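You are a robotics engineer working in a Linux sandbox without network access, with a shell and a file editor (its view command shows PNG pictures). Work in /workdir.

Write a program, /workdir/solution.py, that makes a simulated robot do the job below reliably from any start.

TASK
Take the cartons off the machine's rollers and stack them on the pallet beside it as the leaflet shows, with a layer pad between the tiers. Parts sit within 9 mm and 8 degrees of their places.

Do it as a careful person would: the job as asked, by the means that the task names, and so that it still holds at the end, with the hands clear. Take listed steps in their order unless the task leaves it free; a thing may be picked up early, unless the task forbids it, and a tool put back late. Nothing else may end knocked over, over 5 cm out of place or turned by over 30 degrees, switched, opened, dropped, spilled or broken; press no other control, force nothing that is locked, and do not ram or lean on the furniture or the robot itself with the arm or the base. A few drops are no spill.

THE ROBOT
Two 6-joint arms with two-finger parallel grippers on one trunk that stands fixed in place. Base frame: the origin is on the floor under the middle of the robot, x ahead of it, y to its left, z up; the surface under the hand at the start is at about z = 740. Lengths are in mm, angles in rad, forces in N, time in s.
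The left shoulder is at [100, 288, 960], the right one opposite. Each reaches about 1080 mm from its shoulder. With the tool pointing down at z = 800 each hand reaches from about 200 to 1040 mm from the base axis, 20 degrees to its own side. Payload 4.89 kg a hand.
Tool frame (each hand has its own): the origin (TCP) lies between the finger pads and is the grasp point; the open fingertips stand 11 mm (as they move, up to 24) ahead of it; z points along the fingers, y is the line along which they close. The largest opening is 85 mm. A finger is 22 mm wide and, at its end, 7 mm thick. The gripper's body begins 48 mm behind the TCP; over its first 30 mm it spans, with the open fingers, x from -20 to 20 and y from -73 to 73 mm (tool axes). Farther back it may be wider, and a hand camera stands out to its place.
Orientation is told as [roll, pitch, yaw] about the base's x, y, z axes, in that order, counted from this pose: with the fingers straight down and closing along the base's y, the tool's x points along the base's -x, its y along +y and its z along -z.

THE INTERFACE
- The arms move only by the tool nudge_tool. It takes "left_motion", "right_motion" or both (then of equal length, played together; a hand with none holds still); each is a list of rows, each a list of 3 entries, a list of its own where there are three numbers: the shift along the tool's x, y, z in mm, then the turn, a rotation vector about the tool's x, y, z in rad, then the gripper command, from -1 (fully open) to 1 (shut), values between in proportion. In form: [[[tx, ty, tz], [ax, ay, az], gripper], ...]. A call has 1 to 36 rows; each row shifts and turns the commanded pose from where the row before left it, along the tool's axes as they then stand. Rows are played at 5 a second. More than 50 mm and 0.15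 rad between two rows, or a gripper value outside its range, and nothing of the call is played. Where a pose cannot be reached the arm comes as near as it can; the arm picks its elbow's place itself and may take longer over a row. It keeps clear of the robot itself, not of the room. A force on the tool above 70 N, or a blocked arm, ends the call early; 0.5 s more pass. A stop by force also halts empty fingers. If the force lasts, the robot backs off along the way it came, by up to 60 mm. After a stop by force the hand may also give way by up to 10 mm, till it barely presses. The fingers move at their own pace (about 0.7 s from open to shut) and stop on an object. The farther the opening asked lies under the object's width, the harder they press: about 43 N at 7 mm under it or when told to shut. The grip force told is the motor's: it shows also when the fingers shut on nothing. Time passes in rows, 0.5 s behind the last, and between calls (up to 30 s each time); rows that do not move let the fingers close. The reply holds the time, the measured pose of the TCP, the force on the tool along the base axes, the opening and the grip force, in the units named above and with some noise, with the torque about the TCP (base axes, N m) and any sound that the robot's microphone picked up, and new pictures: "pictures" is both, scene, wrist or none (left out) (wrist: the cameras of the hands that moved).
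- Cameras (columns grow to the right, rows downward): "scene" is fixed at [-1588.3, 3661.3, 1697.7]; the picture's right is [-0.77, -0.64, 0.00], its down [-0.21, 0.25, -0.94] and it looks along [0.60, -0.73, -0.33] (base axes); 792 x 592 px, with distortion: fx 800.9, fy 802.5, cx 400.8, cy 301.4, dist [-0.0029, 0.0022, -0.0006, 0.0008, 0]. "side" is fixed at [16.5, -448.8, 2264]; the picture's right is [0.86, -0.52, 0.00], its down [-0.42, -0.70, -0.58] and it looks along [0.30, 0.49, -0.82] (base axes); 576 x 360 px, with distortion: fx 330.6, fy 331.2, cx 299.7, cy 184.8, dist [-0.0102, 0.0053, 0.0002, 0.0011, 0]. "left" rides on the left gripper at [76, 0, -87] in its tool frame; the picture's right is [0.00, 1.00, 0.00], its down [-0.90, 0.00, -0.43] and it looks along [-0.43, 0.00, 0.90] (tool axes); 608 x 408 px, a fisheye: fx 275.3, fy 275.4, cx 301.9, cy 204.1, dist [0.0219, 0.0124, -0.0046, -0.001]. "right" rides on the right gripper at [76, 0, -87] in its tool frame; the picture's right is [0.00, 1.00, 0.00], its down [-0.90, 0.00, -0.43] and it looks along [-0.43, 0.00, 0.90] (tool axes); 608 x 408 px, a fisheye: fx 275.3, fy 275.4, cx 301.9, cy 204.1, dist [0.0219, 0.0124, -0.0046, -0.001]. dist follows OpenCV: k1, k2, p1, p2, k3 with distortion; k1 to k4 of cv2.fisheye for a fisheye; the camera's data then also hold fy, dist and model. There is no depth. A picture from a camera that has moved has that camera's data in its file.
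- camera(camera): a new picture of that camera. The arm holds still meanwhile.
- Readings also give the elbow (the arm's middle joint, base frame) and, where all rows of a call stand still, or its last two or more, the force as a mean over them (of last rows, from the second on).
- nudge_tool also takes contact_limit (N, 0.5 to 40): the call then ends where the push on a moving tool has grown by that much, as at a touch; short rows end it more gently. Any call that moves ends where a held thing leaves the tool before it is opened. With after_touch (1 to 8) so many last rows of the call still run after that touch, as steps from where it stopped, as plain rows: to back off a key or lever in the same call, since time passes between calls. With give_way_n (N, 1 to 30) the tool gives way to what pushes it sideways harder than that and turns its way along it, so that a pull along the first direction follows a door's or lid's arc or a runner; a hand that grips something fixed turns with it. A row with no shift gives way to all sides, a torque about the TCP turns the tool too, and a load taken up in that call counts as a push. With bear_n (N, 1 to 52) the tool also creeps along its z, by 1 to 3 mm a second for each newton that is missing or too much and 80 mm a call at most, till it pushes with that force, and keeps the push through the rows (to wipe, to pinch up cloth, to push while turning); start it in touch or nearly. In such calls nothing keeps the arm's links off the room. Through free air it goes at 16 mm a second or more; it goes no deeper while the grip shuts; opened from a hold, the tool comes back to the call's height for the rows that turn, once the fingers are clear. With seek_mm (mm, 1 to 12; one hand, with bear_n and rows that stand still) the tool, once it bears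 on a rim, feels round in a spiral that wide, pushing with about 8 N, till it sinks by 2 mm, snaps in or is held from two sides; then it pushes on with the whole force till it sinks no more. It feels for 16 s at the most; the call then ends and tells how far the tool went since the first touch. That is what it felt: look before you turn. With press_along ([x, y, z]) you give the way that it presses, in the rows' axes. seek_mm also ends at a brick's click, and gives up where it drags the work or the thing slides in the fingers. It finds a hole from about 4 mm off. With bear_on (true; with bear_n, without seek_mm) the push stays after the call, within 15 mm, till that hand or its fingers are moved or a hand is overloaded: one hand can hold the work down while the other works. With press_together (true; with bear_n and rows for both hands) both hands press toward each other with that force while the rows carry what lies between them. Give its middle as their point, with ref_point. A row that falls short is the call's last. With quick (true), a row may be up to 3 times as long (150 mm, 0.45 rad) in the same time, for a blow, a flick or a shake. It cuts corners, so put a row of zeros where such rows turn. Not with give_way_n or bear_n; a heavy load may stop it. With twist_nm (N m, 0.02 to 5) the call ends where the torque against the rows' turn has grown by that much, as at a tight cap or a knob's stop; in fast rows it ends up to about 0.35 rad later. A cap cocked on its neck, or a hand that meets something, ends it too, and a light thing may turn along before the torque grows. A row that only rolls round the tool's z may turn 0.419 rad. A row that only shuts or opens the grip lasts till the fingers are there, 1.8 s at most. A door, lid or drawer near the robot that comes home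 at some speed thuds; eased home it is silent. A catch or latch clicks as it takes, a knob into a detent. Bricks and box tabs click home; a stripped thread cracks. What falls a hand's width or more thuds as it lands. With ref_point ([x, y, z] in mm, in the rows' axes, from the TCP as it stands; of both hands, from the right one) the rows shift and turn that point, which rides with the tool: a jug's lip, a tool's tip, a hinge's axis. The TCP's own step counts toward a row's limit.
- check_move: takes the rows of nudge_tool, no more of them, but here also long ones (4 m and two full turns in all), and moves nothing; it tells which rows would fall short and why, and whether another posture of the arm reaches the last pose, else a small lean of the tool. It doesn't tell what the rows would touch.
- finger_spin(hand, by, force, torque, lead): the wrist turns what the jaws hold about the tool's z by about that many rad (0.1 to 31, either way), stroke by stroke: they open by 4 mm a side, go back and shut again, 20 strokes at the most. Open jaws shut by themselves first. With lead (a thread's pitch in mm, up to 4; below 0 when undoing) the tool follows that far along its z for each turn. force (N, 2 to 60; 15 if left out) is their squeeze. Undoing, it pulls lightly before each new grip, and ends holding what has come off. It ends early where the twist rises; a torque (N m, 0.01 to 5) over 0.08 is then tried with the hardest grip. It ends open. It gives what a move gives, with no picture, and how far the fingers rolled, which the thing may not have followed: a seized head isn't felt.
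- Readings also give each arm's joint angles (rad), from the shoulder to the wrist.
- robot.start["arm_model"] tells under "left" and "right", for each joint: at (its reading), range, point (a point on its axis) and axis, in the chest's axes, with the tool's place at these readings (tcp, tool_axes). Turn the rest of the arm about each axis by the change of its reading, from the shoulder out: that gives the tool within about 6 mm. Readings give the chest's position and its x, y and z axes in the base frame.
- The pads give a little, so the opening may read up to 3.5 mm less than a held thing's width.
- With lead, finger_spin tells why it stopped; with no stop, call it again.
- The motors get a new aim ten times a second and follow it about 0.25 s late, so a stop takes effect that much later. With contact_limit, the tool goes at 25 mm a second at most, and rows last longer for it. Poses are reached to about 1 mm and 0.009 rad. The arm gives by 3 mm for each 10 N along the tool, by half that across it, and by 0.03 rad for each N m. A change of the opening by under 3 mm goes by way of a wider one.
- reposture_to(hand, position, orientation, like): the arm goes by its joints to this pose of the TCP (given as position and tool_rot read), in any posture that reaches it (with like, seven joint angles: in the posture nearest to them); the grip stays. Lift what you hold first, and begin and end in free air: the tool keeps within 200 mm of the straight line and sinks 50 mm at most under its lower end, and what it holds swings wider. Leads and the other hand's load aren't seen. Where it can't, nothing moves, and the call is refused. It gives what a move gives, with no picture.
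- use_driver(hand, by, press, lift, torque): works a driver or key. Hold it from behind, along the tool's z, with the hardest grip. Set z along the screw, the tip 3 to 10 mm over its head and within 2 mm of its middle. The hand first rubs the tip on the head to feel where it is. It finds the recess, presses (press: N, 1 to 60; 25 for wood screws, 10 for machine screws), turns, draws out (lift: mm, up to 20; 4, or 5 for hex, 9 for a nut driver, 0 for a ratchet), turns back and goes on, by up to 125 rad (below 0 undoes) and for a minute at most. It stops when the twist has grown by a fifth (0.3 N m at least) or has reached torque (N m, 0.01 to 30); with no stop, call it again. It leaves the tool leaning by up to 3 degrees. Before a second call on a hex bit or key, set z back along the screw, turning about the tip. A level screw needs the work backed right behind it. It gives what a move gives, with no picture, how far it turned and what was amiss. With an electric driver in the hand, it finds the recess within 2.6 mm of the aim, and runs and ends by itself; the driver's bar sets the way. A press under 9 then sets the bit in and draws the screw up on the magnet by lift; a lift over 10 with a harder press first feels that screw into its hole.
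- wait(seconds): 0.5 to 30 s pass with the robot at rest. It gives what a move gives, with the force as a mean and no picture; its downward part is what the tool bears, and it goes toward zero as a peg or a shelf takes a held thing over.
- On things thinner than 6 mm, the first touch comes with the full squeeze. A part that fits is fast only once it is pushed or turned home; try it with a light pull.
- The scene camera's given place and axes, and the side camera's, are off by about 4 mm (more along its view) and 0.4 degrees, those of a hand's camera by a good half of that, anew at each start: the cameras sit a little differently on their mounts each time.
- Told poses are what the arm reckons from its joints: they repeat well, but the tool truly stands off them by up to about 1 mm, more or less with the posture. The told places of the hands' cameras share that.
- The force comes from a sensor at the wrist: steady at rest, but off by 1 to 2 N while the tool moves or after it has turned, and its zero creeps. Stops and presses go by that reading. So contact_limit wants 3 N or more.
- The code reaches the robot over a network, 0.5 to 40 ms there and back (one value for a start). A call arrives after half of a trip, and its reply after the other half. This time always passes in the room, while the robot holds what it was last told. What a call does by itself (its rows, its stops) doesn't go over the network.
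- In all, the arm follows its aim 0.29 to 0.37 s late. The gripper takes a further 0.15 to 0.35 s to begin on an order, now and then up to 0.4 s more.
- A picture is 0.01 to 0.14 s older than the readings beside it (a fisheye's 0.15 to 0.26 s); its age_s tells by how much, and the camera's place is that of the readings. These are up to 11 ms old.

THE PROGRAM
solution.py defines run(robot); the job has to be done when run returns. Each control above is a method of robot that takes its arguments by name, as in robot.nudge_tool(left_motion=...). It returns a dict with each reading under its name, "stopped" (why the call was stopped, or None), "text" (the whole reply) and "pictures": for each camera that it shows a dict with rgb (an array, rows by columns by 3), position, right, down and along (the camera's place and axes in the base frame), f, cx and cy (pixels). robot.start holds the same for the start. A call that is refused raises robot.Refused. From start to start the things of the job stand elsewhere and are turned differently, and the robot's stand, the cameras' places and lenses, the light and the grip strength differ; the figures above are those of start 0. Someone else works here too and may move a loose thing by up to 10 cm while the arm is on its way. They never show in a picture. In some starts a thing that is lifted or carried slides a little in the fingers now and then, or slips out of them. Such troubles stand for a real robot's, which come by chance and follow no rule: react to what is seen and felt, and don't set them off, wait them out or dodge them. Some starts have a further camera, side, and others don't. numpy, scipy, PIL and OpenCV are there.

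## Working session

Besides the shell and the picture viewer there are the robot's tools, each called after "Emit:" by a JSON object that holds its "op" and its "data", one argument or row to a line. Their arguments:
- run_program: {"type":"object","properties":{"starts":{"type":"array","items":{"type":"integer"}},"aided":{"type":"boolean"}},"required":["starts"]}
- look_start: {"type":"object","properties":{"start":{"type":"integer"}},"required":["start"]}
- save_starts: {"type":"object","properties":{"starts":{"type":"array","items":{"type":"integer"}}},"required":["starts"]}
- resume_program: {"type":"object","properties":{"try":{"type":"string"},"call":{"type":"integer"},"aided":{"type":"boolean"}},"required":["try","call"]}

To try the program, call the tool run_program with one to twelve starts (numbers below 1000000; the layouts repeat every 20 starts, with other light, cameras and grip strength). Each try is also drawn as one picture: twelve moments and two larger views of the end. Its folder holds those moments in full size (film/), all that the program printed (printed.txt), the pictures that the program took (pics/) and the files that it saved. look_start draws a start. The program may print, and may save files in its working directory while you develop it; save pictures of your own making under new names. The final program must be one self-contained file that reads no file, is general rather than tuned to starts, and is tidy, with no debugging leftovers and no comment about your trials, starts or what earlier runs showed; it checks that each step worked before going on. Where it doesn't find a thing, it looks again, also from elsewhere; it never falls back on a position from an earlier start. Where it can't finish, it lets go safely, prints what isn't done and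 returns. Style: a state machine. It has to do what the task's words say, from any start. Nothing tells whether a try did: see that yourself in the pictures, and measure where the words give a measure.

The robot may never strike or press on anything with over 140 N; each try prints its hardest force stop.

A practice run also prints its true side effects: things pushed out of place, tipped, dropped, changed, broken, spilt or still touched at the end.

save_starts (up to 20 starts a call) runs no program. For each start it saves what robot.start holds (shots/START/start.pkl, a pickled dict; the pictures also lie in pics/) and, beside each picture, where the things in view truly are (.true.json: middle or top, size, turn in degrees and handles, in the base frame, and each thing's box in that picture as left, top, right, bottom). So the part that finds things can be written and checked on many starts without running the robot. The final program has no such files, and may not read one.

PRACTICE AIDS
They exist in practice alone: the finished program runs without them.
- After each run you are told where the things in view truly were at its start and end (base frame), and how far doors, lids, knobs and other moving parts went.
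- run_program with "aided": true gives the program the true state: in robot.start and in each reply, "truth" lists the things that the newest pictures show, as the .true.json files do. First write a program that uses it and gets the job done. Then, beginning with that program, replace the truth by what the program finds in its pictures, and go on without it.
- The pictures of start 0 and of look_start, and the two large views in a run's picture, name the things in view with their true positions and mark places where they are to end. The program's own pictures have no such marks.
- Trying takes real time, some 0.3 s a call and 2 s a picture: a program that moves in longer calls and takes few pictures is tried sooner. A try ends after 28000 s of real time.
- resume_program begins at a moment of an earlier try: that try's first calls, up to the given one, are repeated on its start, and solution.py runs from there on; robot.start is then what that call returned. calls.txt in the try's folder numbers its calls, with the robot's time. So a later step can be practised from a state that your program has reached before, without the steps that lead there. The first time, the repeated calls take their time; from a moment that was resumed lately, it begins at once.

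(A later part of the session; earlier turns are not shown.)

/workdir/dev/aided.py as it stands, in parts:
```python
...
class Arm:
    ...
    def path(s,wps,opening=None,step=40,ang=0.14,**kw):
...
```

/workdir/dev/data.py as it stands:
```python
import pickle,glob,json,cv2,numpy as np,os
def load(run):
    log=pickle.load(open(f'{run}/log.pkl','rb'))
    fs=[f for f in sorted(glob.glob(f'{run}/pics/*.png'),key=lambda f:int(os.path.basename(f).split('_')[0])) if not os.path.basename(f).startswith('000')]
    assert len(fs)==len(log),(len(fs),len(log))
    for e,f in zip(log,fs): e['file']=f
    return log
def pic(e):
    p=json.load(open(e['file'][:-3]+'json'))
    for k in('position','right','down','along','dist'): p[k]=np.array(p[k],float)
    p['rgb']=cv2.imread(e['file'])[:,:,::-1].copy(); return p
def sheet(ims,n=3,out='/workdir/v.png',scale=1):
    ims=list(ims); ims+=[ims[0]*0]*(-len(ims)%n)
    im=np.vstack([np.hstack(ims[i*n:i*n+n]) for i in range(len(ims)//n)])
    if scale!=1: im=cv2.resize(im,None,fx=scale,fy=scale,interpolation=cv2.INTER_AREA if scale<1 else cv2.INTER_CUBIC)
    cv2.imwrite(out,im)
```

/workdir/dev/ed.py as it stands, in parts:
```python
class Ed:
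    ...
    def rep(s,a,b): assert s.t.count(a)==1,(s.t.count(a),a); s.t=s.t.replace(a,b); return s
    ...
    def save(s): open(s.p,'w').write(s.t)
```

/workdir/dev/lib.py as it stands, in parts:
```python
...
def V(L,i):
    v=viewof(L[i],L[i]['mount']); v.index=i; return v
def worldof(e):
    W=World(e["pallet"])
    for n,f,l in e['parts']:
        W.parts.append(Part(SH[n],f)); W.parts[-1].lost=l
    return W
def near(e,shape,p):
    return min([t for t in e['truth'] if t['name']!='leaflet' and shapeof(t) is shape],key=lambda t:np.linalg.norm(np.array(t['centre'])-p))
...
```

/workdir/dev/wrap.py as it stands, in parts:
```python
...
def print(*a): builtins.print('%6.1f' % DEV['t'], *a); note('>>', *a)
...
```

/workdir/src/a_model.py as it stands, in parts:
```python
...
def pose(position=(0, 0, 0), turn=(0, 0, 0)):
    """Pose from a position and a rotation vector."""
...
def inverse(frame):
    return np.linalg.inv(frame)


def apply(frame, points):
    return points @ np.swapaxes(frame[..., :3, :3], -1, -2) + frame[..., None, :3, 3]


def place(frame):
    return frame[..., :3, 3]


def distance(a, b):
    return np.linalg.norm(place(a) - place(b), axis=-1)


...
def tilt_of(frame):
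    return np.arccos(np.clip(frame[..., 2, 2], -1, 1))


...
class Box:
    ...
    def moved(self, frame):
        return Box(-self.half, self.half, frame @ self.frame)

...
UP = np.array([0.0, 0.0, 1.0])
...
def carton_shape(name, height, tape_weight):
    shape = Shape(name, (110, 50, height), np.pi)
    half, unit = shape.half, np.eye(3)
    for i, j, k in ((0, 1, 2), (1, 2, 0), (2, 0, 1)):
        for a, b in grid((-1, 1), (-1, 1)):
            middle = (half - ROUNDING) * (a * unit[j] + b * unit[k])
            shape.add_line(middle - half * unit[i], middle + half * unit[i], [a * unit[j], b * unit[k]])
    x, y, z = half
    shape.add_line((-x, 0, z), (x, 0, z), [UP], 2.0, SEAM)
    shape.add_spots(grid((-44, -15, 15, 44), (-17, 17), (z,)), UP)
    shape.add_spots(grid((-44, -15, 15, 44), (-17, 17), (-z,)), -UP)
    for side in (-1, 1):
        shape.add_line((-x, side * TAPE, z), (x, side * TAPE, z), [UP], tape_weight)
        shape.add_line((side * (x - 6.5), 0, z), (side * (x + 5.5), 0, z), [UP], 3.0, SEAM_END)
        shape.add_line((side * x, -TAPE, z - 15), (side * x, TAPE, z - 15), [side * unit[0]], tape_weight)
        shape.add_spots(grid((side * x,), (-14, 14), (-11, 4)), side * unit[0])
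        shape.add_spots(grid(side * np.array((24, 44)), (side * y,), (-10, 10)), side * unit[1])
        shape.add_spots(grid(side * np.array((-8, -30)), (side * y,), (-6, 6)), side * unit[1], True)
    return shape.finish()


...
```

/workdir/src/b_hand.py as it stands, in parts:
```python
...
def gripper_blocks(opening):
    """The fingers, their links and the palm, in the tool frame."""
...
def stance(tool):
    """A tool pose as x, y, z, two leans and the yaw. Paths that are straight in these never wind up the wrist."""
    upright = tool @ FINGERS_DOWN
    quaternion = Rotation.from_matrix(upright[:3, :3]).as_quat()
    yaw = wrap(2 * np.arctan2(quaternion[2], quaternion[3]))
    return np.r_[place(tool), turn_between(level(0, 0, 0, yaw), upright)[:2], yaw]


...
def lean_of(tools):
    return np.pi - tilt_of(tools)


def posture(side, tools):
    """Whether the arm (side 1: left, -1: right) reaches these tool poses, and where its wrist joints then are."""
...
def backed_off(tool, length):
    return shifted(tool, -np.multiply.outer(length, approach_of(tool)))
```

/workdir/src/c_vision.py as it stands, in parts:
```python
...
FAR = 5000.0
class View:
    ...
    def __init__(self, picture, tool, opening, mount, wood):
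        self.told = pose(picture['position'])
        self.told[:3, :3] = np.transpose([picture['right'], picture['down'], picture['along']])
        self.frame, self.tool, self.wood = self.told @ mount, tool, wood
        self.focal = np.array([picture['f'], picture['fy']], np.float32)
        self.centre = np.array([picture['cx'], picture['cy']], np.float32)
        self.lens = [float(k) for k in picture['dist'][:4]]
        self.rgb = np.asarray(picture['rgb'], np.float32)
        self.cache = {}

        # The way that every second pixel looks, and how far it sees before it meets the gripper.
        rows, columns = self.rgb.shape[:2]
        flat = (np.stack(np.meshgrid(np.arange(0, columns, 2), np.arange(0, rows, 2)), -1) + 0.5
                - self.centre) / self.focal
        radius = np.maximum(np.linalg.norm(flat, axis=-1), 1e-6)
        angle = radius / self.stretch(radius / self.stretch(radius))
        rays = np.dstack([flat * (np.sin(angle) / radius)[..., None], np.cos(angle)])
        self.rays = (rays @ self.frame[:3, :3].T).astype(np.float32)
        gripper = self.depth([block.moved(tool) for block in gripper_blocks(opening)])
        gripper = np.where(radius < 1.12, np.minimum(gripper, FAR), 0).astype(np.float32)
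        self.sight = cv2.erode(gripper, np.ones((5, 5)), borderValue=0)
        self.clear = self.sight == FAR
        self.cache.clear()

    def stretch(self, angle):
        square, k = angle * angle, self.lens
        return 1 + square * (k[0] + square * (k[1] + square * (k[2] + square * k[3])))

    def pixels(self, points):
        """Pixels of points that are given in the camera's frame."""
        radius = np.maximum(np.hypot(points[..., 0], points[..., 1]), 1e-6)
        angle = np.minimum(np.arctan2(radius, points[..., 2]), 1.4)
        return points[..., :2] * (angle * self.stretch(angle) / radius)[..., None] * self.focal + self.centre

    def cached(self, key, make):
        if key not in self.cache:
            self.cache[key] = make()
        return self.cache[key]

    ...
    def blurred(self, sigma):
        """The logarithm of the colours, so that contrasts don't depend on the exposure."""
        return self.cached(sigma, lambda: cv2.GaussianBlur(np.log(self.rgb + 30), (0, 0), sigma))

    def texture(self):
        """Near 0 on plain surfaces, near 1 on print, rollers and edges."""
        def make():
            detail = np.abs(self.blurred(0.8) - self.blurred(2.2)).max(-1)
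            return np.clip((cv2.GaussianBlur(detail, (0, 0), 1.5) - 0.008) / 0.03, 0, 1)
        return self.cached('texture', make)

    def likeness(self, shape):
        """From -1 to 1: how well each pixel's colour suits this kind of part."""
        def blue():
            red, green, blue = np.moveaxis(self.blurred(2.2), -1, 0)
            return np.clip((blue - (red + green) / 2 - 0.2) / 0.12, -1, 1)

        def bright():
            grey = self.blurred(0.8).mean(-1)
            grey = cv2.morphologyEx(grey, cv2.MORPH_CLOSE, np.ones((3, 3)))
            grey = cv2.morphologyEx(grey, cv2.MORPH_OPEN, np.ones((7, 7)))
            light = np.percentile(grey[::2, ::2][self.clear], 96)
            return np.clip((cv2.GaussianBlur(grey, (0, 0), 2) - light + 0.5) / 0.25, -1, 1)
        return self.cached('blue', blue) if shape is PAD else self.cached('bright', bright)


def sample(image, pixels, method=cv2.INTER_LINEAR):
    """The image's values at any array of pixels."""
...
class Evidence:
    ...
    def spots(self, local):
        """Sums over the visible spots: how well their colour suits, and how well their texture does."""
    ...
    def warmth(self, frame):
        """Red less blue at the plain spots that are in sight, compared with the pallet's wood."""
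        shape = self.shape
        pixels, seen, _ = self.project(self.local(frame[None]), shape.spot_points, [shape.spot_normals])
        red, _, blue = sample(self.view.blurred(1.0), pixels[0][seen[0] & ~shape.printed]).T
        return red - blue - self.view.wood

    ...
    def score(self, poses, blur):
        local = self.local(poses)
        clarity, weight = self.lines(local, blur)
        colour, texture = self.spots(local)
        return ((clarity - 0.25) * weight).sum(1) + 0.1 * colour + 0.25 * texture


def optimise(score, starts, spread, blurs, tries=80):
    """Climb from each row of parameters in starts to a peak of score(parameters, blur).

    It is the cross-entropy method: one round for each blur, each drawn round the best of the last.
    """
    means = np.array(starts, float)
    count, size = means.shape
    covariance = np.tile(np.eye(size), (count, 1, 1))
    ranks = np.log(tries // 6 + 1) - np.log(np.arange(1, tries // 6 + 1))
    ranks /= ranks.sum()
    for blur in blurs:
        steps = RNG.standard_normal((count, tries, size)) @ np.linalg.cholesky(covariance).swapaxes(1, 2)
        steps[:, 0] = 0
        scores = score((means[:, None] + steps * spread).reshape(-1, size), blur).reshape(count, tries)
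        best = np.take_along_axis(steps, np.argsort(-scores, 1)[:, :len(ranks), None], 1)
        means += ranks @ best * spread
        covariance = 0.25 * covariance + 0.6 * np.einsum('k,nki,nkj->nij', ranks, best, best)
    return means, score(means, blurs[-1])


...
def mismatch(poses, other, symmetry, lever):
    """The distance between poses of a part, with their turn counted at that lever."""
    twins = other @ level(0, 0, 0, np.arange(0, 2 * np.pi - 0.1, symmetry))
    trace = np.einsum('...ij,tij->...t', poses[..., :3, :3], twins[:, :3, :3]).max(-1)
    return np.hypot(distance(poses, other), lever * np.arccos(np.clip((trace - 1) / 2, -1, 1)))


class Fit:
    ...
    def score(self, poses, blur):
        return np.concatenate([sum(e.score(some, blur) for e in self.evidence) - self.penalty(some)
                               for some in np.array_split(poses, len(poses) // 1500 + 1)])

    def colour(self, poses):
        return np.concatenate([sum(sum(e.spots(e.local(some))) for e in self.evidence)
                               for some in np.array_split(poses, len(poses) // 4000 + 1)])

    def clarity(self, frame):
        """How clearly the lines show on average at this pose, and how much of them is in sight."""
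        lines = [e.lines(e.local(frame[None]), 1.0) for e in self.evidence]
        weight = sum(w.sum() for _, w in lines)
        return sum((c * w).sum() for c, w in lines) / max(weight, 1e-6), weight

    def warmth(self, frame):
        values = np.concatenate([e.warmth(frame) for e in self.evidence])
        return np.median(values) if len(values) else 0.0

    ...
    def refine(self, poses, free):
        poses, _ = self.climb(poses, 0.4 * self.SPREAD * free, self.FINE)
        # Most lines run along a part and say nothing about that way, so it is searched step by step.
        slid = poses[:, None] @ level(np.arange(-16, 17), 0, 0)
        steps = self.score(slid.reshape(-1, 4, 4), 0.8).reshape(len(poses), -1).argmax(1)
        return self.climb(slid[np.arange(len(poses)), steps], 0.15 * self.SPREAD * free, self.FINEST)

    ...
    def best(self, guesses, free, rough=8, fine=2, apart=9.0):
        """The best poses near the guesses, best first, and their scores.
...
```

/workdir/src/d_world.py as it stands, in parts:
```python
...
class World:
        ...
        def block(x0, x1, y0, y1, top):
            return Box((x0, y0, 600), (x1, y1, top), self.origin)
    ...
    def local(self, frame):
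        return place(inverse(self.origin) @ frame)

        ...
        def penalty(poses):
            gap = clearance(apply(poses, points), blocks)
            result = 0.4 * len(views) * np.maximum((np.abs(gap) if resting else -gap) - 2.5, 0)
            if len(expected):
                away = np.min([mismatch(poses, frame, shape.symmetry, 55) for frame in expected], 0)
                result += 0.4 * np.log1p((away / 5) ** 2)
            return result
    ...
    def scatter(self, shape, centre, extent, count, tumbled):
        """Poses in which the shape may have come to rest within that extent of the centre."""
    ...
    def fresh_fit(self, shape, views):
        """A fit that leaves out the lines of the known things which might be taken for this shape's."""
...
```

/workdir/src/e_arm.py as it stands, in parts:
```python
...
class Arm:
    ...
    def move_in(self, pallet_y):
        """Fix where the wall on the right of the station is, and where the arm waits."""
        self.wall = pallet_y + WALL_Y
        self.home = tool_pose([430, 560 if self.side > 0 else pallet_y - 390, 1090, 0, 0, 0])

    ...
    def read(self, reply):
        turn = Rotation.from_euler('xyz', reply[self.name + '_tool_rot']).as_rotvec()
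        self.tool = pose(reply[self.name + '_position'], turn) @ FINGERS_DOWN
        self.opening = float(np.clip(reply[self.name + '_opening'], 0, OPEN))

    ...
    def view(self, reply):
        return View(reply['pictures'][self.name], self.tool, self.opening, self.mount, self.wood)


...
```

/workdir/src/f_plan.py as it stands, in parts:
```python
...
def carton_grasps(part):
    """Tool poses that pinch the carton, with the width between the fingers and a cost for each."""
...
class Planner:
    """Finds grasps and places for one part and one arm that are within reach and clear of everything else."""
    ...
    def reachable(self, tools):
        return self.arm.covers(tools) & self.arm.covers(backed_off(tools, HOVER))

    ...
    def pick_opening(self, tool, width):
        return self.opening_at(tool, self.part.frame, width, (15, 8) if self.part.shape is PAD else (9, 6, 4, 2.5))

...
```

View /workdir/v.png

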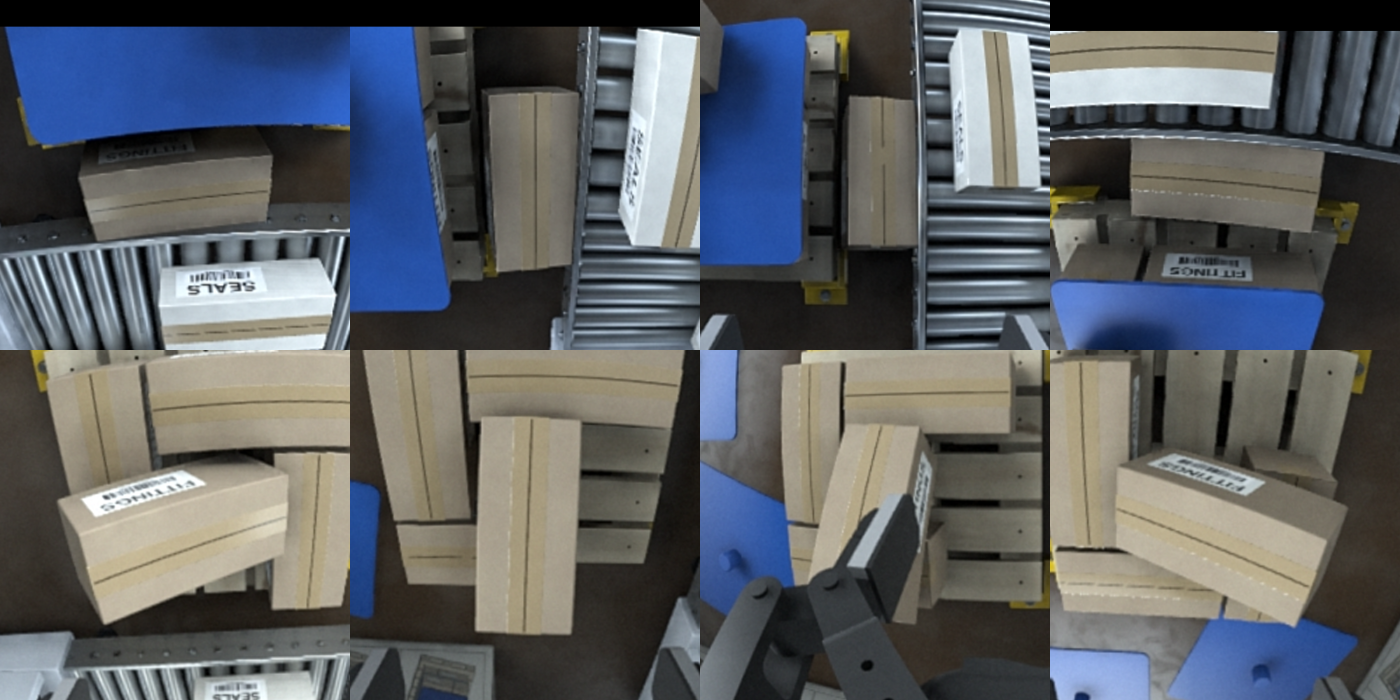

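```bash
cd /workdir && cat dev/bench_search.py | head -60; cat > /tmp/a.py <<'E'
exec(open('/workdir/dev/lib.py').read())
for run,ids,p,g in (('runs/017_start139',(126,127,128,129),(555,101,773),[(0.2*s,0,0) for s in (1,-1)]),('runs/017_start134',range(31,35),(756,-31,846),[(0,0.56*s,0) for s in (1,-1)])):
    L=load(run); views=[V(L,i) for i in ids]; W=worldof(L[ids[0]])
    fit=W.fresh_fit(BROWN,views)
    poses,sc=fit.refine(np.array([pose(p,t) for t in g]),ANY)
    f=poses[0]
    print(place(f),np.degrees(tilt_of(f)),sc,fit.clarity(f),'pen',fit.penalty(f[None]),'warm',fit.warmth(f),'colour',[e.spots(e.local(f[None])) for e in fit.evidence])
    print([round(float(fit.score(f[None],b)[0]),1) for b in (3.5,2.5,2,1.2,0.8)])
    lost=[q for q in W.parts if q.lost][0]; centre=place(lost.frame)
    for k in range(3):
        t=time.time()
        count=int(1.2*135*135)
        g=W.scatter(BROWN,centre,(135,135),3*count,True)
        mm=mismatch(g,f,np.pi,60); col=fit.colour(g)
        o=np.argsort(mm)[:5]; print(len(g),'nearest',mm[o],'colour rank',[(col>col[i]).sum() for i in o],'true',(col>fit.colour(f[None])[0]).sum())
        keep=np.argsort(-col)[:4500]; s=fit.score(g[keep],3.5); o=np.argsort(mm[keep])[:5]; print('  kept',mm[keep][o],[(s>s[i]).sum() for i in o],s[o],s.max())
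        r=fit.best(g,ANY,30,5); print('  ',[(place(x),round(np.degrees(tilt_of(x)))) for x in r[0][:2]],r[1],time.time()-t)
E
OMP_NUM_THREADS=1 python3 /tmp/a.py
```

```text
exec(open('/workdir/dev/lib.py').read())
FOUND=-9; SEEN=0
for r in sys.argv[1:]:
    L=load(r); S=[i for i,e in enumerate(L) if e['tag']=='SEARCH']; groups=[S[k:k+4] for k in range(0,len(S),4)]; seen=set()
    for g in groups:
        e=L[g[1]]; key=tuple(np.round(e['p'][:2]/40))
        if key in seen or len(g)<4: continue
        seen.add(key); vs=[V(L,i) for i in g]; W=World(e['pallet']); T=[]
        for i in g:
            for t in L[i]['truth']:
                if t['name'] not in('leaflet','small pallet') and t['tilt']<3 and all(distance(poseof(t),p.frame)>5 for p in W.parts): W.parts.append(Part(shapeof(t),poseof(t)))
        if not W.parts: continue
        c=np.mean([L[i]['p'] for i in g],0); out=[]
        for shape in (BROWN,PAD):
            f=W.search(shape,vs,c,(135,135)); out.append('none-%s %.1f/%.2f'%(shape.name[:3],f[0],W.fresh_fit(f[1].shape,vs).clarity(f[1].frame)[0]) if f else 'none')
        for shape in (BROWN,WHITE,PAD):
            ps=[p for p in W.parts if p.shape is shape and np.abs(place(p.frame)-c)[:2].max()<120 and not W.burdened(p)]
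            if not ps: continue
            p=ps[RNG.integers(len(ps))]; p.lost=True; t0=time.time(); f=W.search(shape,vs,c,(135,135))
            out.append('%s>%s %.1f/%.2f e%.1f'%(shape.name[:3],f[1].shape.name[:3],f[0],W.fresh_fit(f[1].shape,vs).clarity(f[1].frame)[0],p.error(f[1].frame)) if f else 'MISS')
            if shape is not PAD:
                f=W.search(WHITE if shape is BROWN else BROWN,vs,c,(135,135)); out.append('(as other: %s %.1f)'%(f[1].shape.name[:3],f[0]) if f else '(none)')
            p.lost=False
        print(r[-3:],g[0],W.local(pose(c))[:2],' | '.join(out),flush=True)
[554.6 101.2 773. ] 13.459824865318394 [35.1 22.9] (np.float64(0.5761396374661786), np.float64(110.7049735069275)) pen [0.] warm 0.042011976 colour [(array([-5.4], dtype=float32), array([1.7], dtype=float32)), (array([-4.1], dtype=float32), array([1.1], dtype=float32)), (array([-5.4], dtype=float32), array([0.1], dtype=float32)), (array([-5.9], dtype=float32), array([1.2], dtype=float32))]
[25.3, 30.9, 33.7, 35.9, 35.1]
65610 nearest [ 9.9 21.7 22.  27.2 30. ] colour rank [np.int64(15274), np.int64(50974), np.int64(41696), np.int64(40261), np.int64(64149)] true 10452
  kept [151.1 156.  156.9 158.5 159.6] [np.int64(4174), np.int64(4168), np.int64(3459), np.int64(2631), np.int64(2723)] [-4.9 -4.9 -3.  -1.9 -2. ] 4.030295263515686
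   [(array([665.9, 181.8, 950.7]), 135), (array([674.7, 162.6, 960.3]), 170)] [2.6 2.4 1.7 0.9 0.9] 5.44771671295166
65610 nearest [17.2 27.8 28.9 31.4 33.8] colour rank [np.int64(51315), np.int64(56658), np.int64(61139), np.int64(65073), np.int64(55677)] true 10675
  kept [160.7 161.3 161.4 162.3 162.4] [np.int64(4078), np.int64(3579), np.int64(4475), np.int64(3140), np.int64(3340)] [-4.5 -3.2 -8.5 -2.5 -2.8] 2.9637038404272573
   [(array([668.2, 211. , 853.1]), 88), (array([625.9, 219.3, 848. ]), 13)] [4.7 3.3 2.3 2.1 2.1] 5.011751651763916
65610 nearest [17.7 18.1 18.3 18.4 29. ] colour rank [np.int64(46480), np.int64(39927), np.int64(45746), np.int64(35215), np.int64(55358)] true 10473
  kept [151.8 157.6 157.6 159.9 160.1] [np.int64(4269), np.int64(2469), np.int64(3123), np.int64(2938), np.int64(3504)] [-5.5 -1.9 -2.6 -2.3 -3.2] 3.786982309744802
   [(array([689.5, 186. , 948.5]), 12), (array([452.5, 189. , 888.8]), 89)] [2.9 2.1 2.1 2.  0.6] 5.297414302825928
[755.7 -30.2 845.9] 31.566781745513953 [ 25.  -11.6] (np.float64(0.626790896086714), np.float64(68.7422742843628)) pen [0.] warm 0.03272152 colour [(array([1.2], dtype=float32), array([-0.7], dtype=float32)), (array([2.], dtype=float32), array([0.8], dtype=float32)), (array([0.2], dtype=float32), array([0.9], dtype=float32)), (array([0.3], dtype=float32), array([1.4], dtype=float32))]
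[24.0, 25.7, 30.5, 29.4, 25.0]
65610 nearest [17.9 19.8 20.5 21.  21.9] colour rank [np.int64(28508), np.int64(10578), np.int64(14235), np.int64(18776), np.int64(15825)] true 328
  kept [30.  32.7 37.2 39.6 40.2] [np.int64(1899), np.int64(498), np.int64(2003), np.int64(2596), np.int64(214)] [-2.4 -0.1 -2.6 -4.2  0.6] 2.889996834734311
   [(array([ 613.2, -163.3,  786. ]), 91), (array([ 621.5, -162.9,  846.2]), 174)] [2.8 2.6 2.1 1.7 0.8] 5.0533928871154785
65610 nearest [18.8 19.7 20.  20.9 21.5] colour rank [np.int64(2545), np.int64(22489), np.int64(24767), np.int64(18605), np.int64(46446)] true 318
  kept [18.8 39.9 44.7 45.7 46. ] [np.int64(3), np.int64(2918), np.int64(1972), np.int64(1383), np.int64(1718)] [ 2.6 -5.1 -2.4 -1.4 -1.9] 3.6256557256414683
   [(array([757.1, -29.1, 844.3]), 23), (array([ 598.1, -160.4,  792.1]), 93)] [7.7 3.1 2.6 2.2 1.2] 5.163709402084351
65610 nearest [15.  19.5 20.2 21.  22.6] colour rank [np.int64(17222), np.int64(23030), np.int64(7836), np.int64(26815), np.int64(14845)] true 295
  kept [33.5 33.5 33.8 34.9 36. ] [np.int64(415), np.int64(11), np.int64(901), np.int64(1578), np.int64(1008)] [ 0.1  2.4 -0.8 -1.8 -0.9] 4.143096407093537
   [(array([ 615.7, -154.2,  788.7]), 110), (array([ 634.6, -136.6,  856.1]), 164)] [3.3 2.3 1.9 1.6 1.5] 5.133965253829956
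```

```bash
cd /workdir && grep -v "follow \[[0-9, ]*\] \(brown\|white\|pad\)" runs/017_start135/out.txt | cut -c1-220 | grep -A70 FORCED | grep -v "^ *[0-9.]* \(CHOOSE\|APPROACH\|GRASP\|CARRY\|SET_DOWN\|RELEASE\|INSPECT\|SEARCH\) call"; grep -c DRAG runs/017_start135/out.txt;  grep "search\|plan" runs/017_start135/out.txt | tail -12 | cut -c1-220
```

```text
 101.7 FORCED DROP 0 brown [ 29.9 102.6 805.3] yaw 0 tilt 0
 102.9 >> The brown carton slipped out of the fingers.
 102.9 RECOVER call 70 cpu 21
 120.8   search [16, 17, 18, 19] brown carton None
 145.5   search [20, 21, 22, 23] brown carton ('17.8', 'brown [ 30.1 137.1 766.2] yaw -142 tilt 89', 'cl 0.61/38', 'err [-1.6 -1.7  1.2] yaw 38.2 tilt 89/90')
 156.5   plan left brown [ 30.1 137.2 766.2] yaw -148 tilt 89 hold [10.   0.  50.1] open 18.0 lean 0.00 0.00 yaw 0.01 0.01 -> brown [-179.7  113.6  766.2] yaw -148 tilt 89 [ 0.1 -7.   0. ] [-209.9   -8.9    0. ] [-209.8 
 171.5 DRAG call 108 cpu 41
 199.1   search [25, 26, 27, 28] brown carton None
 223.6   search [29, 30, 31, 32] brown carton ('16.0', 'brown [-19.6 133.4 768.5] yaw 13 tilt 94', 'cl 0.55/42', 'err [-2.2 -1.5  3.5] yaw 8.9 tilt 94/90')
 235.5   plan left brown [-19.5 135.1 767.6] yaw 65 tilt 90 hold [10.  0. 50.] open 18.0 lean 0.00 0.00 yaw 0.06 0.06 -> brown [-168.3  111.   767.6] yaw 65 tilt 90 [0. 0. 0.] [-149.7   -9.4    0. ] [-148.8  -24.4    0. 
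 250.9 DRAG call 148 cpu 62
 277.6   search [34, 35, 36, 37] brown carton None
 302.4   search [38, 39, 40, 41] brown carton ('13.6', 'brown [-19.1 136.  766.6] yaw 172 tilt 92', 'cl 0.62/46', 'err [-1.7  1.1  1.6] yaw -12.5 tilt 92/90')
 314.6   plan left brown [-19.1 136.1 766.4] yaw 169 tilt 92 hold [-10.    0.   51.1] open 18.0 lean 0.00 0.00 yaw 0.07 0.07 -> brown [-197.5  108.   766.4] yaw 169 tilt 92 [0. 0. 0.] [-179.5  -13.4    0. ] [-178.4  -28.
 329.8 DRAG call 188 cpu 85
 356.7   search [43, 44, 45, 46] brown carton None
 381.4   search [47, 48, 49, 50] brown carton ('18.7', 'brown [-19.3 135.3 766.8] yaw -35 tilt 89', 'cl 0.62/44', 'err [-1.9  0.4  1.8] yaw -38.8 tilt 89/90')
 393.4   plan left brown [-19.3 136.  766.6] yaw -10 tilt 87 hold [-10.    0.   51.1] open 18.0 lean 0.00 0.00 yaw 0.07 0.07 -> brown [-197.7  107.9  766.6] yaw -10 tilt 87 [0. 0. 0.] [-179.5  -13.5    0. ] [-178.4  -28.
 408.6 DRAG call 228 cpu 107
 435.8   search [52, 53, 54, 55] brown carton None
 460.2   search [56, 57, 58, 59] brown carton ('13.8', 'brown [-19.3 135.6 766.8] yaw 164 tilt 92', 'cl 0.63/46', 'err [-1.9  0.7  1.8] yaw -19.8 tilt 92/90')
 472.2   plan left brown [-19.2 135.8 766.5] yaw 169 tilt 93 hold [-10.    0.   51.1] open 18.0 lean 0.00 0.00 yaw 0.07 0.07 -> brown [-197.6  107.8  766.5] yaw 169 tilt 93 [0. 0. 0.] [-179.5  -13.3    0. ] [-178.4  -28.
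 487.8 DRAG call 268 cpu 130
 515.2   search [61, 62, 63, 64] brown carton None
 539.8   search [65, 66, 67, 68] brown carton None
 565.5   search [69, 70, 71, 72] brown carton ('18.0', 'brown [-19.8 134.  766.7] yaw -6 tilt 89', 'cl 0.62/42', 'err [-2.4 -0.9  1.7] yaw -10.5 tilt 89/90')
 576.4   plan left brown [-19.8 134.  766.7] yaw -5 tilt 89 hold [-10.   -0.   50.2] open 18.0 lean 0.00 0.00 yaw 0.07 0.07 -> brown [-198.2  105.9  766.7] yaw -5 tilt 89 [0. 0. 0.] [-179.5  -13.4    0. ] [-178.4  -28.4 
 591.1 DRAG call 324 cpu 156
 618.5   search [74, 75, 76, 77] brown carton None
 643.0   search [78, 79, 80, 81] brown carton ('18.8', 'brown [-19.4 135.  767. ] yaw 96 tilt 90', 'cl 0.61/44', 'err [-2.   0.1  2. ] yaw -89.0 tilt 90/90')
 654.6   plan left brown [-19.5 136.  766.5] yaw 167 tilt 87 hold [10.   0.  51.2] open 18.0 lean 0.00 0.00 yaw 0.08 0.08 -> brown [-197.8  107.7  766.5] yaw 167 tilt 87 [0. 0. 0.] [-179.5  -13.6    0. ] [-178.3  -28.6  
 669.5 DRAG call 364 cpu 178
 696.6   search [83, 84, 85, 86] brown carton None
 720.8   search [87, 88, 89, 90] brown carton ('18.5', 'brown [-19.2 135.6 766.9] yaw 157 tilt 88', 'cl 0.57/49', 'err [-1.8  1.7  1.9] yaw -27.5 tilt 88/90')
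 732.1   plan left brown [-19.4 135.8 766.8] yaw 164 tilt 88 hold [10.   0.  50.8] open 18.0 lean 0.00 0.00 yaw 0.07 0.07 -> brown [-197.8  107.7  766.8] yaw 164 tilt 88 [0. 0. 0.] [-179.5  -13.4    0. ] [-178.4  -28.4  
 747.3 DRAG call 404 cpu 199
 774.4   search [92, 93, 94, 95] brown carton None
8
 539.8   search [65, 66, 67, 68] brown carton None
 565.5   search [69, 70, 71, 72] brown carton ('18.0', 'brown [-19.8 134.  766.7] yaw -6 tilt 89', 'cl 0.62/42', 'err [-2.4 -0.9  1.7] yaw -10.5 tilt 89/90')
 576.4   plan left brown [-19.8 134.  766.7] yaw -5 tilt 89 hold [-10.   -0.   50.2] open 18.0 lean 0.00 0.00 yaw 0.07 0.07 -> brown [-198.2  105.9  766.7] yaw -5 tilt 89 [0. 0. 0.] [-179.5  -13.4    0. ] [-178.4  -28.4 
 618.5   search [74, 75, 76, 77] brown carton None
 643.0   search [78, 79, 80, 81] brown carton ('18.8', 'brown [-19.4 135.  767. ] yaw 96 tilt 90', 'cl 0.61/44', 'err [-2.   0.1  2. ] yaw -89.0 tilt 90/90')
 654.6   plan left brown [-19.5 136.  766.5] yaw 167 tilt 87 hold [10.   0.  51.2] open 18.0 lean 0.00 0.00 yaw 0.08 0.08 -> brown [-197.8  107.7  766.5] yaw 167 tilt 87 [0. 0. 0.] [-179.5  -13.6    0. ] [-178.3  -28.6  
 696.6   search [83, 84, 85, 86] brown carton None
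 720.8   search [87, 88, 89, 90] brown carton ('18.5', 'brown [-19.2 135.6 766.9] yaw 157 tilt 88', 'cl 0.57/49', 'err [-1.8  1.7  1.9] yaw -27.5 tilt 88/90')
 732.1   plan left brown [-19.4 135.8 766.8] yaw 164 tilt 88 hold [10.   0.  50.8] open 18.0 lean 0.00 0.00 yaw 0.07 0.07 -> brown [-197.8  107.7  766.8] yaw 164 tilt 88 [0. 0. 0.] [-179.5  -13.4    0. ] [-178.4  -28.4  
 774.4   search [92, 93, 94, 95] brown carton None
 798.1   search [96, 97, 98, 99] brown carton ('19.0', 'brown [-19.5 135.6 766.7] yaw 168 tilt 88', 'cl 0.61/46', 'err [-2.1  1.7  1.7] yaw -17.1 tilt 88/90')
 809.4   plan left brown [-19.2 135.8 766.3] yaw 174 tilt 87 hold [10.   0.  50.9] open 18.0 lean 0.00 0.00 yaw 0.07 0.07 -> brown [-197.6  107.6  766.3] yaw 174 tilt 87 [0. 0. 0.] [-179.5  -13.5    0. ] [-178.4  -28.4  
```

```bash
cd /workdir && python3 -c "import cv2;print(cv2.__version__, hasattr(cv2,'createLineSegmentDetector'))"; cat > /tmp/a.py <<'E'
exec(open('/workdir/dev/lib.py').read())
ims=[]
L=load('runs/017_start135')
for ids,p in (((20,21,22,23),(665,5,770)),((29,30,31,32),(600,2,765)),((38,39,40,41),(600,2,765))):
    for i in ids:
        v=V(L,i)
        c=(v.pixels(apply(inverse(v.frame),np.array([p],float)))[0]*2).astype(int)
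        raw=cv2.resize((255*(v.rgb[:,:,::-1]/255)**0.6).astype(np.uint8),None,fx=2,fy=2,interpolation=cv2.INTER_CUBIC)
        a=cv2.copyMakeBorder(raw,300,300,300,300,0); ims.append(a[c[1]+120:c[1]+480,c[0]+120:c[0]+480])
    print(near(L[i],BROWN,p))
cv2.imwrite('v.png',np.vstack([np.hstack(ims[k:k+4]) for k in (0,4,8)]))
E
OMP_NUM_THREADS=1 python3 /tmp/a.py; sed -n '106,113p;146,153p' runs/017_start135/calls.txt
```

```text
4.12.0 True
{'name': 'small brown carton', 'centre': [665.0, 7.0, 765.0], 'size': [110.0, 50.0, 48.0], 'yaw': 0.0, 'tilt': 90, 'foot_top_z': [740.0, 790.0]}
{'name': 'small brown carton', 'centre': [616.0, 3.0, 765.0], 'size': [110.0, 50.0, 48.0], 'yaw': 4.0, 'tilt': 90, 'foot_top_z': [740.0, 790.0]}
{'name': 'small brown carton', 'centre': [616.0, 3.0, 765.0], 'size': [110.0, 50.0, 48.0], 'yaw': 4.0, 'tilt': 90, 'foot_top_z': [740.0, 790.0]}
106 170.5 s nudge_tool
107 171.5 s wait
108 171.5 s camera
109 173.1 s nudge_tool
110 175.2 s nudge_tool
111 180.8 s nudge_tool
112 182.2 s nudge_tool
113 182.3 s check_move
146 249.8 s nudge_tool
147 250.9 s wait
148 250.9 s camera
149 252.3 s nudge_tool
150 254.4 s nudge_tool
151 259.1 s nudge_tool
152 260.5 s nudge_tool
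153 260.6 s check_move
```

View /workdir/v.png

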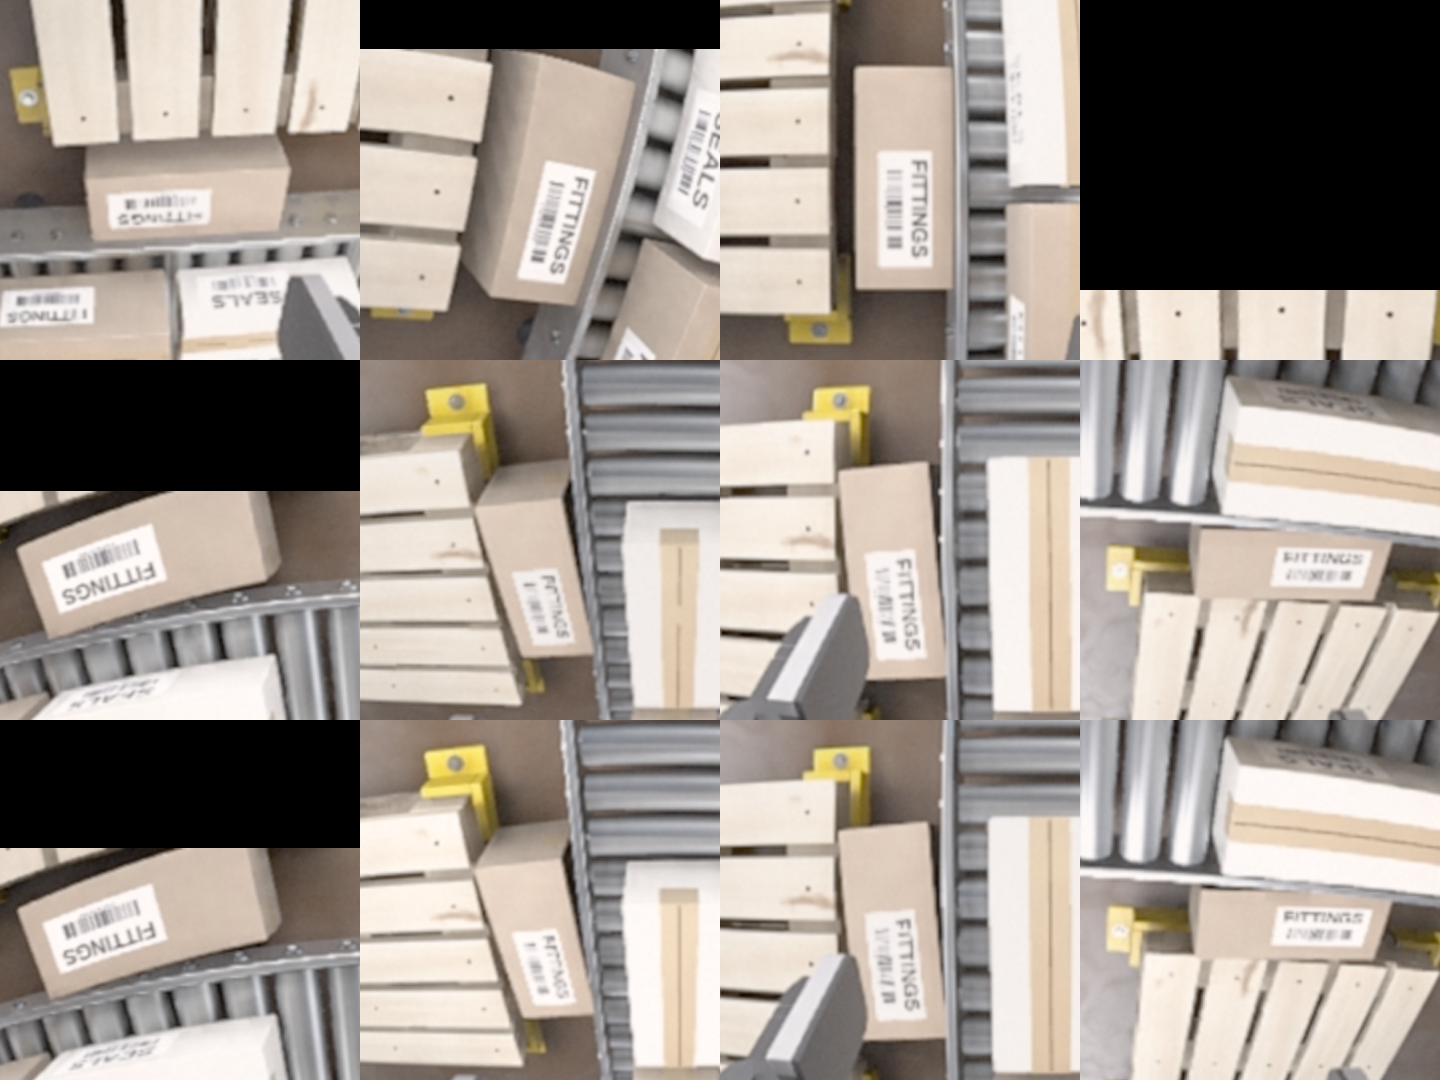

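```bash
cd /workdir && cat dev/scenarios.py | head -70; cat > /tmp/a.py <<'E'
exec(open('/workdir/dev/lib.py').read())
L=load('runs/017_start139'); W=worldof(L[47])
p=min(W.parts,key=lambda p:np.linalg.norm(W.local(p.frame)[:2]-(-120,610)))
class R: 
    start={'left_position':[400,500,1000],'left_tool_rot':[0,0,0],'left_opening':85}
    def check_move(s,**k): return {'text':''}
a=Arm(R(),'left'); a.move_in(-32); P=Planner(W,a,p)
picks,widths,costs=carton_grasps(p)
ok=P.reachable(picks); 
holds=inverse(picks)@p.frame
for k in range(len(picks)):
    put=inverse(holds[k])
    if lean_of(put)<0.95 and abs(place(holds[k])[0])<1 and costs[k]<0.3: 
        w,j=posture(1,picks[k]); print(k,stance(picks[k]),'%.2f'%lean_of(put),ok[k],w,posture(1,backed_off(picks[k],80))[0],P.pick_opening(picks[k],widths[k]),j[0],np.linalg.norm(j[2]-(60,420,960)))
E
OMP_NUM_THREADS=1 python3 /tmp/a.py
```

```text
exec(open('/workdir/dev/sim_plan.py').read())
R=lambda a,b=0: pose(turn=(0,b,0))@pose(turn=(a,0,0))
H=np.pi/2
cases={
 'flat gap':(6,(-20,134),0.0,R(0)), 'side gap':(11,(30,134),0.0,R(H)), 'upside gap':(7,(30,134),0.0,R(np.pi)), 'flat gap early':(1,(0,128),0.0,R(0)),
 'beside0':(1,(-138,298+50.5),0.0,R(0)), 'beside3':(0,(98,298-53),0.0,R(0)), 'beside mid':(0,(-20,298+52),0.0,R(0)),'rail':(5,(-20,196),0.0,R(H)),
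 'front':(12,(-135,0),1.57,R(H)), 'behind':(12,(135,-20),1.57,R(-H)), 'right':(12,(0,-135),0.1,R(np.pi)), 'right flat':(12,(0,-127),0.0,R(0)),
 'front flat':(8,(-127,0),H,R(0)), 'behind flat':(7,(127,0),H,R(0))}
px,py=[(735,-132),(535,18),(535,-132),(735,18),(635,-32)][int(sys.argv[1])]
for name,(done,xy,yaw,rot) in cases.items():
    if len(sys.argv)>2 and name not in sys.argv[2:]: continue
    j=fresh(px,py,done); W=j.world; shape,free,settled=W.progress()
    if shape is PAD: shape=BROWN
    cand=[p for p in W.parts if p.shape is shape and p not in settled]
    p=min(cand,key=lambda p:np.linalg.norm(W.local(p.frame)[:2]-(xy[0],xy[1]+(30 if xy[1]>300 else -30)))) if 'beside' in name else cand[0]
    if 'beside' in name: p=min([q for q in W.parts if q.shape is not PAD],key=lambda p:np.linalg.norm(W.local(p.frame)[:2]-(xy[0],xy[1]+(30 if xy[1]>300 else -30))))
    p.lost=True
    p.frame=Relief(W.blocks(),-2).rest((level(*W.at(*xy,0),yaw)@rot)[None],0.97*p.shape.hull)[0]; p.frame[2,3]+=0.7; p.lost=False
    where=d(W,p.frame); ok,out=chain(j,14,most=20-done)
    print(name,where,ok,len(out)-(14-done),'extra',flush=True)
    for l in out:
        if 'drag' in l or not ok or len(sys.argv)>2: print('     ',l,flush=True)
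0 [405.3 576.9 802.1  -0.   -0.9   0. ] 0.67 False False False 68.0 [215.8 575.3 952.6] 79.91001453204169
1 [401.4 576.9 805.2  -0.   -0.9   0. ] 0.67 False False False 68.0 [211.9 575.2 955.7] 74.46310018327952
27 [406.4 577.  803.2  -0.   -0.7   0. ] 0.82 False False False None [241.4 575.6 980.3] 101.03609655952552
28 [403.  576.9 806.9  -0.   -0.7   0. ] 0.82 False False False 68.0 [238.  575.6 984. ] 97.47161818501561
627 [406.4 577.  803.2   0.    0.7  -3.1] 0.82 False False False None [241.4 575.6 980.3] 101.03609655952552
628 [403.  576.9 806.9   0.    0.7  -3.1] 0.82 False False False 68.0 [238.  575.6 984. ] 97.47161818501561
653 [405.3 576.9 802.1   0.    0.9  -3.1] 0.67 False False False 68.0 [215.8 575.3 952.6] 79.91001453204169
654 [401.4 576.9 805.2   0.    0.9  -3.1] 0.67 False False False 68.0 [211.9 575.2 955.7] 74.46310018327952
```

```bash
cd /workdir && cat dev/ed.py dev/data.py; cat > /tmp/e.py <<'E'
import sys; sys.path.insert(0,'/workdir/dev')
from ed import Ed
e=Ed('src/c_vision.py')
e.rep('''        flat = (np.stack(np.meshgrid(np.arange(0, columns, 2), np.arange(0, rows, 2)), -1) + 0.5
                - self.centre) / self.focal
        radius = np.maximum(np.linalg.norm(flat, axis=-1), 1e-6)
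        angle = radius / self.stretch(radius / self.stretch(radius))
        rays = np.dstack([flat * (np.sin(angle) / radius)[..., None], np.cos(angle)])
        self.rays = (rays @ self.frame[:3, :3].T).astype(np.float32)
        gripper = self.depth([block.moved(tool) for block in gripper_blocks(opening)])
        gripper = np.where(radius < 1.12, np.minimum(gripper, FAR), 0).astype(np.float32)
''','''        self.rays = self.rays_at(np.stack(np.meshgrid(np.arange(0, columns, 2), np.arange(0, rows, 2)), -1) + 0.5)
        gripper = self.depth([block.moved(tool) for block in gripper_blocks(opening)])
        gripper = np.where(self.rays @ self.frame[:3, 2] > 0.47, np.minimum(gripper, FAR), 0).astype(np.float32)
''')
e.rep('''    def cached(self, key, make):''','''    def rays_at(self, pixels):
        """The way, in base axes, that each pixel looks."""
        flat = (pixels - self.centre) / self.focal
        radius = np.maximum(np.linalg.norm(flat, axis=-1, keepdims=True), 1e-6)
        angle = radius / self.stretch(radius / self.stretch(radius))
        rays = np.concatenate([flat * np.sin(angle) / radius, np.cos(angle)], -1)
        return (rays @ self.frame[:3, :3].T).astype(np.float32)

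    def cached(self, key, make):''')
e.rep('''    def likeness(self, shape):''','''    def strokes(self):
        """The ends of the longer straight lines in the picture that have a plain surface beside them."""
        def make():
            grey = np.clip(110 * (self.blurred(0.8).mean(-1) - 3.4), 0, 255).astype(np.uint8)
            ends = cv2.createLineSegmentDetector(cv2.LSD_REFINE_STD, 1.0, 0.6, 0.8).detect(grey)[0]
            ends = np.zeros((0, 2, 2)) if ends is None else ends.reshape(-1, 2, 2)
            ends = ends[np.linalg.norm(ends[:, 1] - ends[:, 0], axis=1) > 22]
            across = unit((ends[:, 1] - ends[:, 0])[:, ::-1] * (1, -1))
            along = np.linspace(ends[:, 0], ends[:, 1], 7)[1:-1]
            beside = [sample(self.texture(), along + offset * across).mean(0) for offset in (-14, -9, 9, 14)]
            return ends[np.min(beside, 0) < 0.45]
        return self.cached('strokes', make)

    def likeness(self, shape):''')
e.rep('''def optimise(score''','''def find_edges(evidence, plausible, count):
    """The ends of the straight edges in space on which most views agree, out of those that are plausible."""
    eyes, strokes = [place(e.view.frame) for e in evidence], []
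    for e in evidence:
        ends = e.view.strokes()
        free = sample(e.sight, np.linspace(ends[:, 0], ends[:, 1], 7) / 2, cv2.INTER_NEAREST) > 150
        strokes.append(e.view.rays_at(ends[free.mean(0) > 0.5]))
    normals = [unit(np.cross(rays[:, 0], rays[:, 1])) for rays in strokes]
    edges = np.zeros((0, 2, 3))
    for i, j in itertools.permutations(range(len(evidence)), 2):
        depth = (normals[j] @ (eyes[j] - eyes[i]))[:, None, None] / (
            np.einsum('nek,mk->mne', strokes[i], normals[j]) + 1e-9)
        ends = (eyes[i] + depth[..., None] * strokes[i])[np.abs(normals[j] @ normals[i].T) < 0.98]
        edges = np.r_[edges, ends[plausible(ends)]]
    support = np.zeros(len(edges))
    for eye, rays, normal in zip(eyes, strokes, normals):
        seen, way = unit(edges - eye), rays[:, 1] - rays[:, 0]
        share = (seen @ way.T - (rays[:, 0] * way).sum(-1)) / (way * way).sum(-1)
        common = np.ptp(np.clip(share, 0, 1), axis=1) / np.maximum(np.ptp(share, axis=1), 1)
        support += (common * (np.abs(seen @ normal.T).max(1) < 0.01)).max(1, initial=0)
    merit = (support - 1.4) * np.sqrt(np.linalg.norm(edges[:, 1] - edges[:, 0], axis=1))
    chosen, left = [], np.argsort(-merit)[:(merit > 0).sum()]
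    while len(left) and len(chosen) < count:
        chosen.append(edges[left[0]])
        apart = [np.linalg.norm(edges[left] - ends, axis=-1).max(-1) for ends in (chosen[-1], chosen[-1][::-1])]
        left = left[np.minimum(*apart) > 6]
    return np.reshape(chosen, (-1, 2, 3))


def poses_along(shape, edges):
    """Poses of a carton, rolled in every way, with a long edge or its seam on one of these edges."""
    ends = np.r_[edges, edges[:, ::-1]]
    way = unit(ends[:, 1] - ends[:, 0])
    side = unit(np.cross(UP + 0.01, way))
    frames = pose(ends[:, 0])
    frames[:, :3, :3] = np.stack([way, side, np.cross(way, side)], -1)
    rolls = pose(turn=np.outer(np.arange(20) * np.pi / 10, (1, 0, 0)))
    corners = pose(shape.half * np.array([(1, 0, -1), (1, 1, -1), (1, -1, -1), (1, 1, 1), (1, -1, 1)]))
    return (frames[:, None, None] @ rolls[:, None] @ corners).reshape(-1, 4, 4)


def optimise(score''')
e.save()
e=Ed('src/a_model.py')
e.rep('''def distance(a, b):''','''def unit(vectors):
    return vectors / np.maximum(np.linalg.norm(vectors, axis=-1, keepdims=True), 1e-9)


def distance(a, b):''')
e.rep("half, unit = shape.half, np.eye(3)","half, axis = shape.half, np.eye(3)")
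e.s=e.s.replace('unit[','axis[') if hasattr(e,'s') else None
e.save()
E
python3 /tmp/e.py; grep -n "unit\[\|axis\[" src/a_model.py | head -3
```

```text
class Ed:
    def __init__(s,p): s.p='/workdir/'+p; s.t=open(s.p).read()
    def rep(s,a,b): assert s.t.count(a)==1,(s.t.count(a),a); s.t=s.t.replace(a,b); return s
    def cut(s,a,b,new):
        i=s.t.index(a); j=s.t.index(b,i+1) if b else len(s.t); s.t=s.t[:i]+new+s.t[j:]; return s
    def save(s): open(s.p,'w').write(s.t)
import pickle,glob,json,cv2,numpy as np,os
def load(run):
    log=pickle.load(open(f'{run}/log.pkl','rb'))
    fs=[f for f in sorted(glob.glob(f'{run}/pics/*.png'),key=lambda f:int(os.path.basename(f).split('_')[0])) if not os.path.basename(f).startswith('000')]
    assert len(fs)==len(log),(len(fs),len(log))
    for e,f in zip(log,fs): e['file']=f
    return log
def pic(e):
    p=json.load(open(e['file'][:-3]+'json'))
    for k in('position','right','down','along','dist'): p[k]=np.array(p[k],float)
    p['rgb']=cv2.imread(e['file'])[:,:,::-1].copy(); return p
def sheet(ims,n=3,out='/workdir/v.png',scale=1):
    ims=list(ims); ims+=[ims[0]*0]*(-len(ims)%n)
    im=np.vstack([np.hstack(ims[i*n:i*n+n]) for i in range(len(ims)//n)])
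    if scale!=1: im=cv2.resize(im,None,fx=scale,fy=scale,interpolation=cv2.INTER_AREA if scale<1 else cv2.INTER_CUBIC)
    cv2.imwrite(out,im)
184:            middle = (half - ROUNDING) * (a * unit[j] + b * unit[k])
185:            shape.add_line(middle - half * unit[i], middle + half * unit[i], [a * unit[j], b * unit[k]])
193:        shape.add_line((side * x, -TAPE, z - 15), (side * x, TAPE, z - 15), [side * unit[0]], tape_weight)
```

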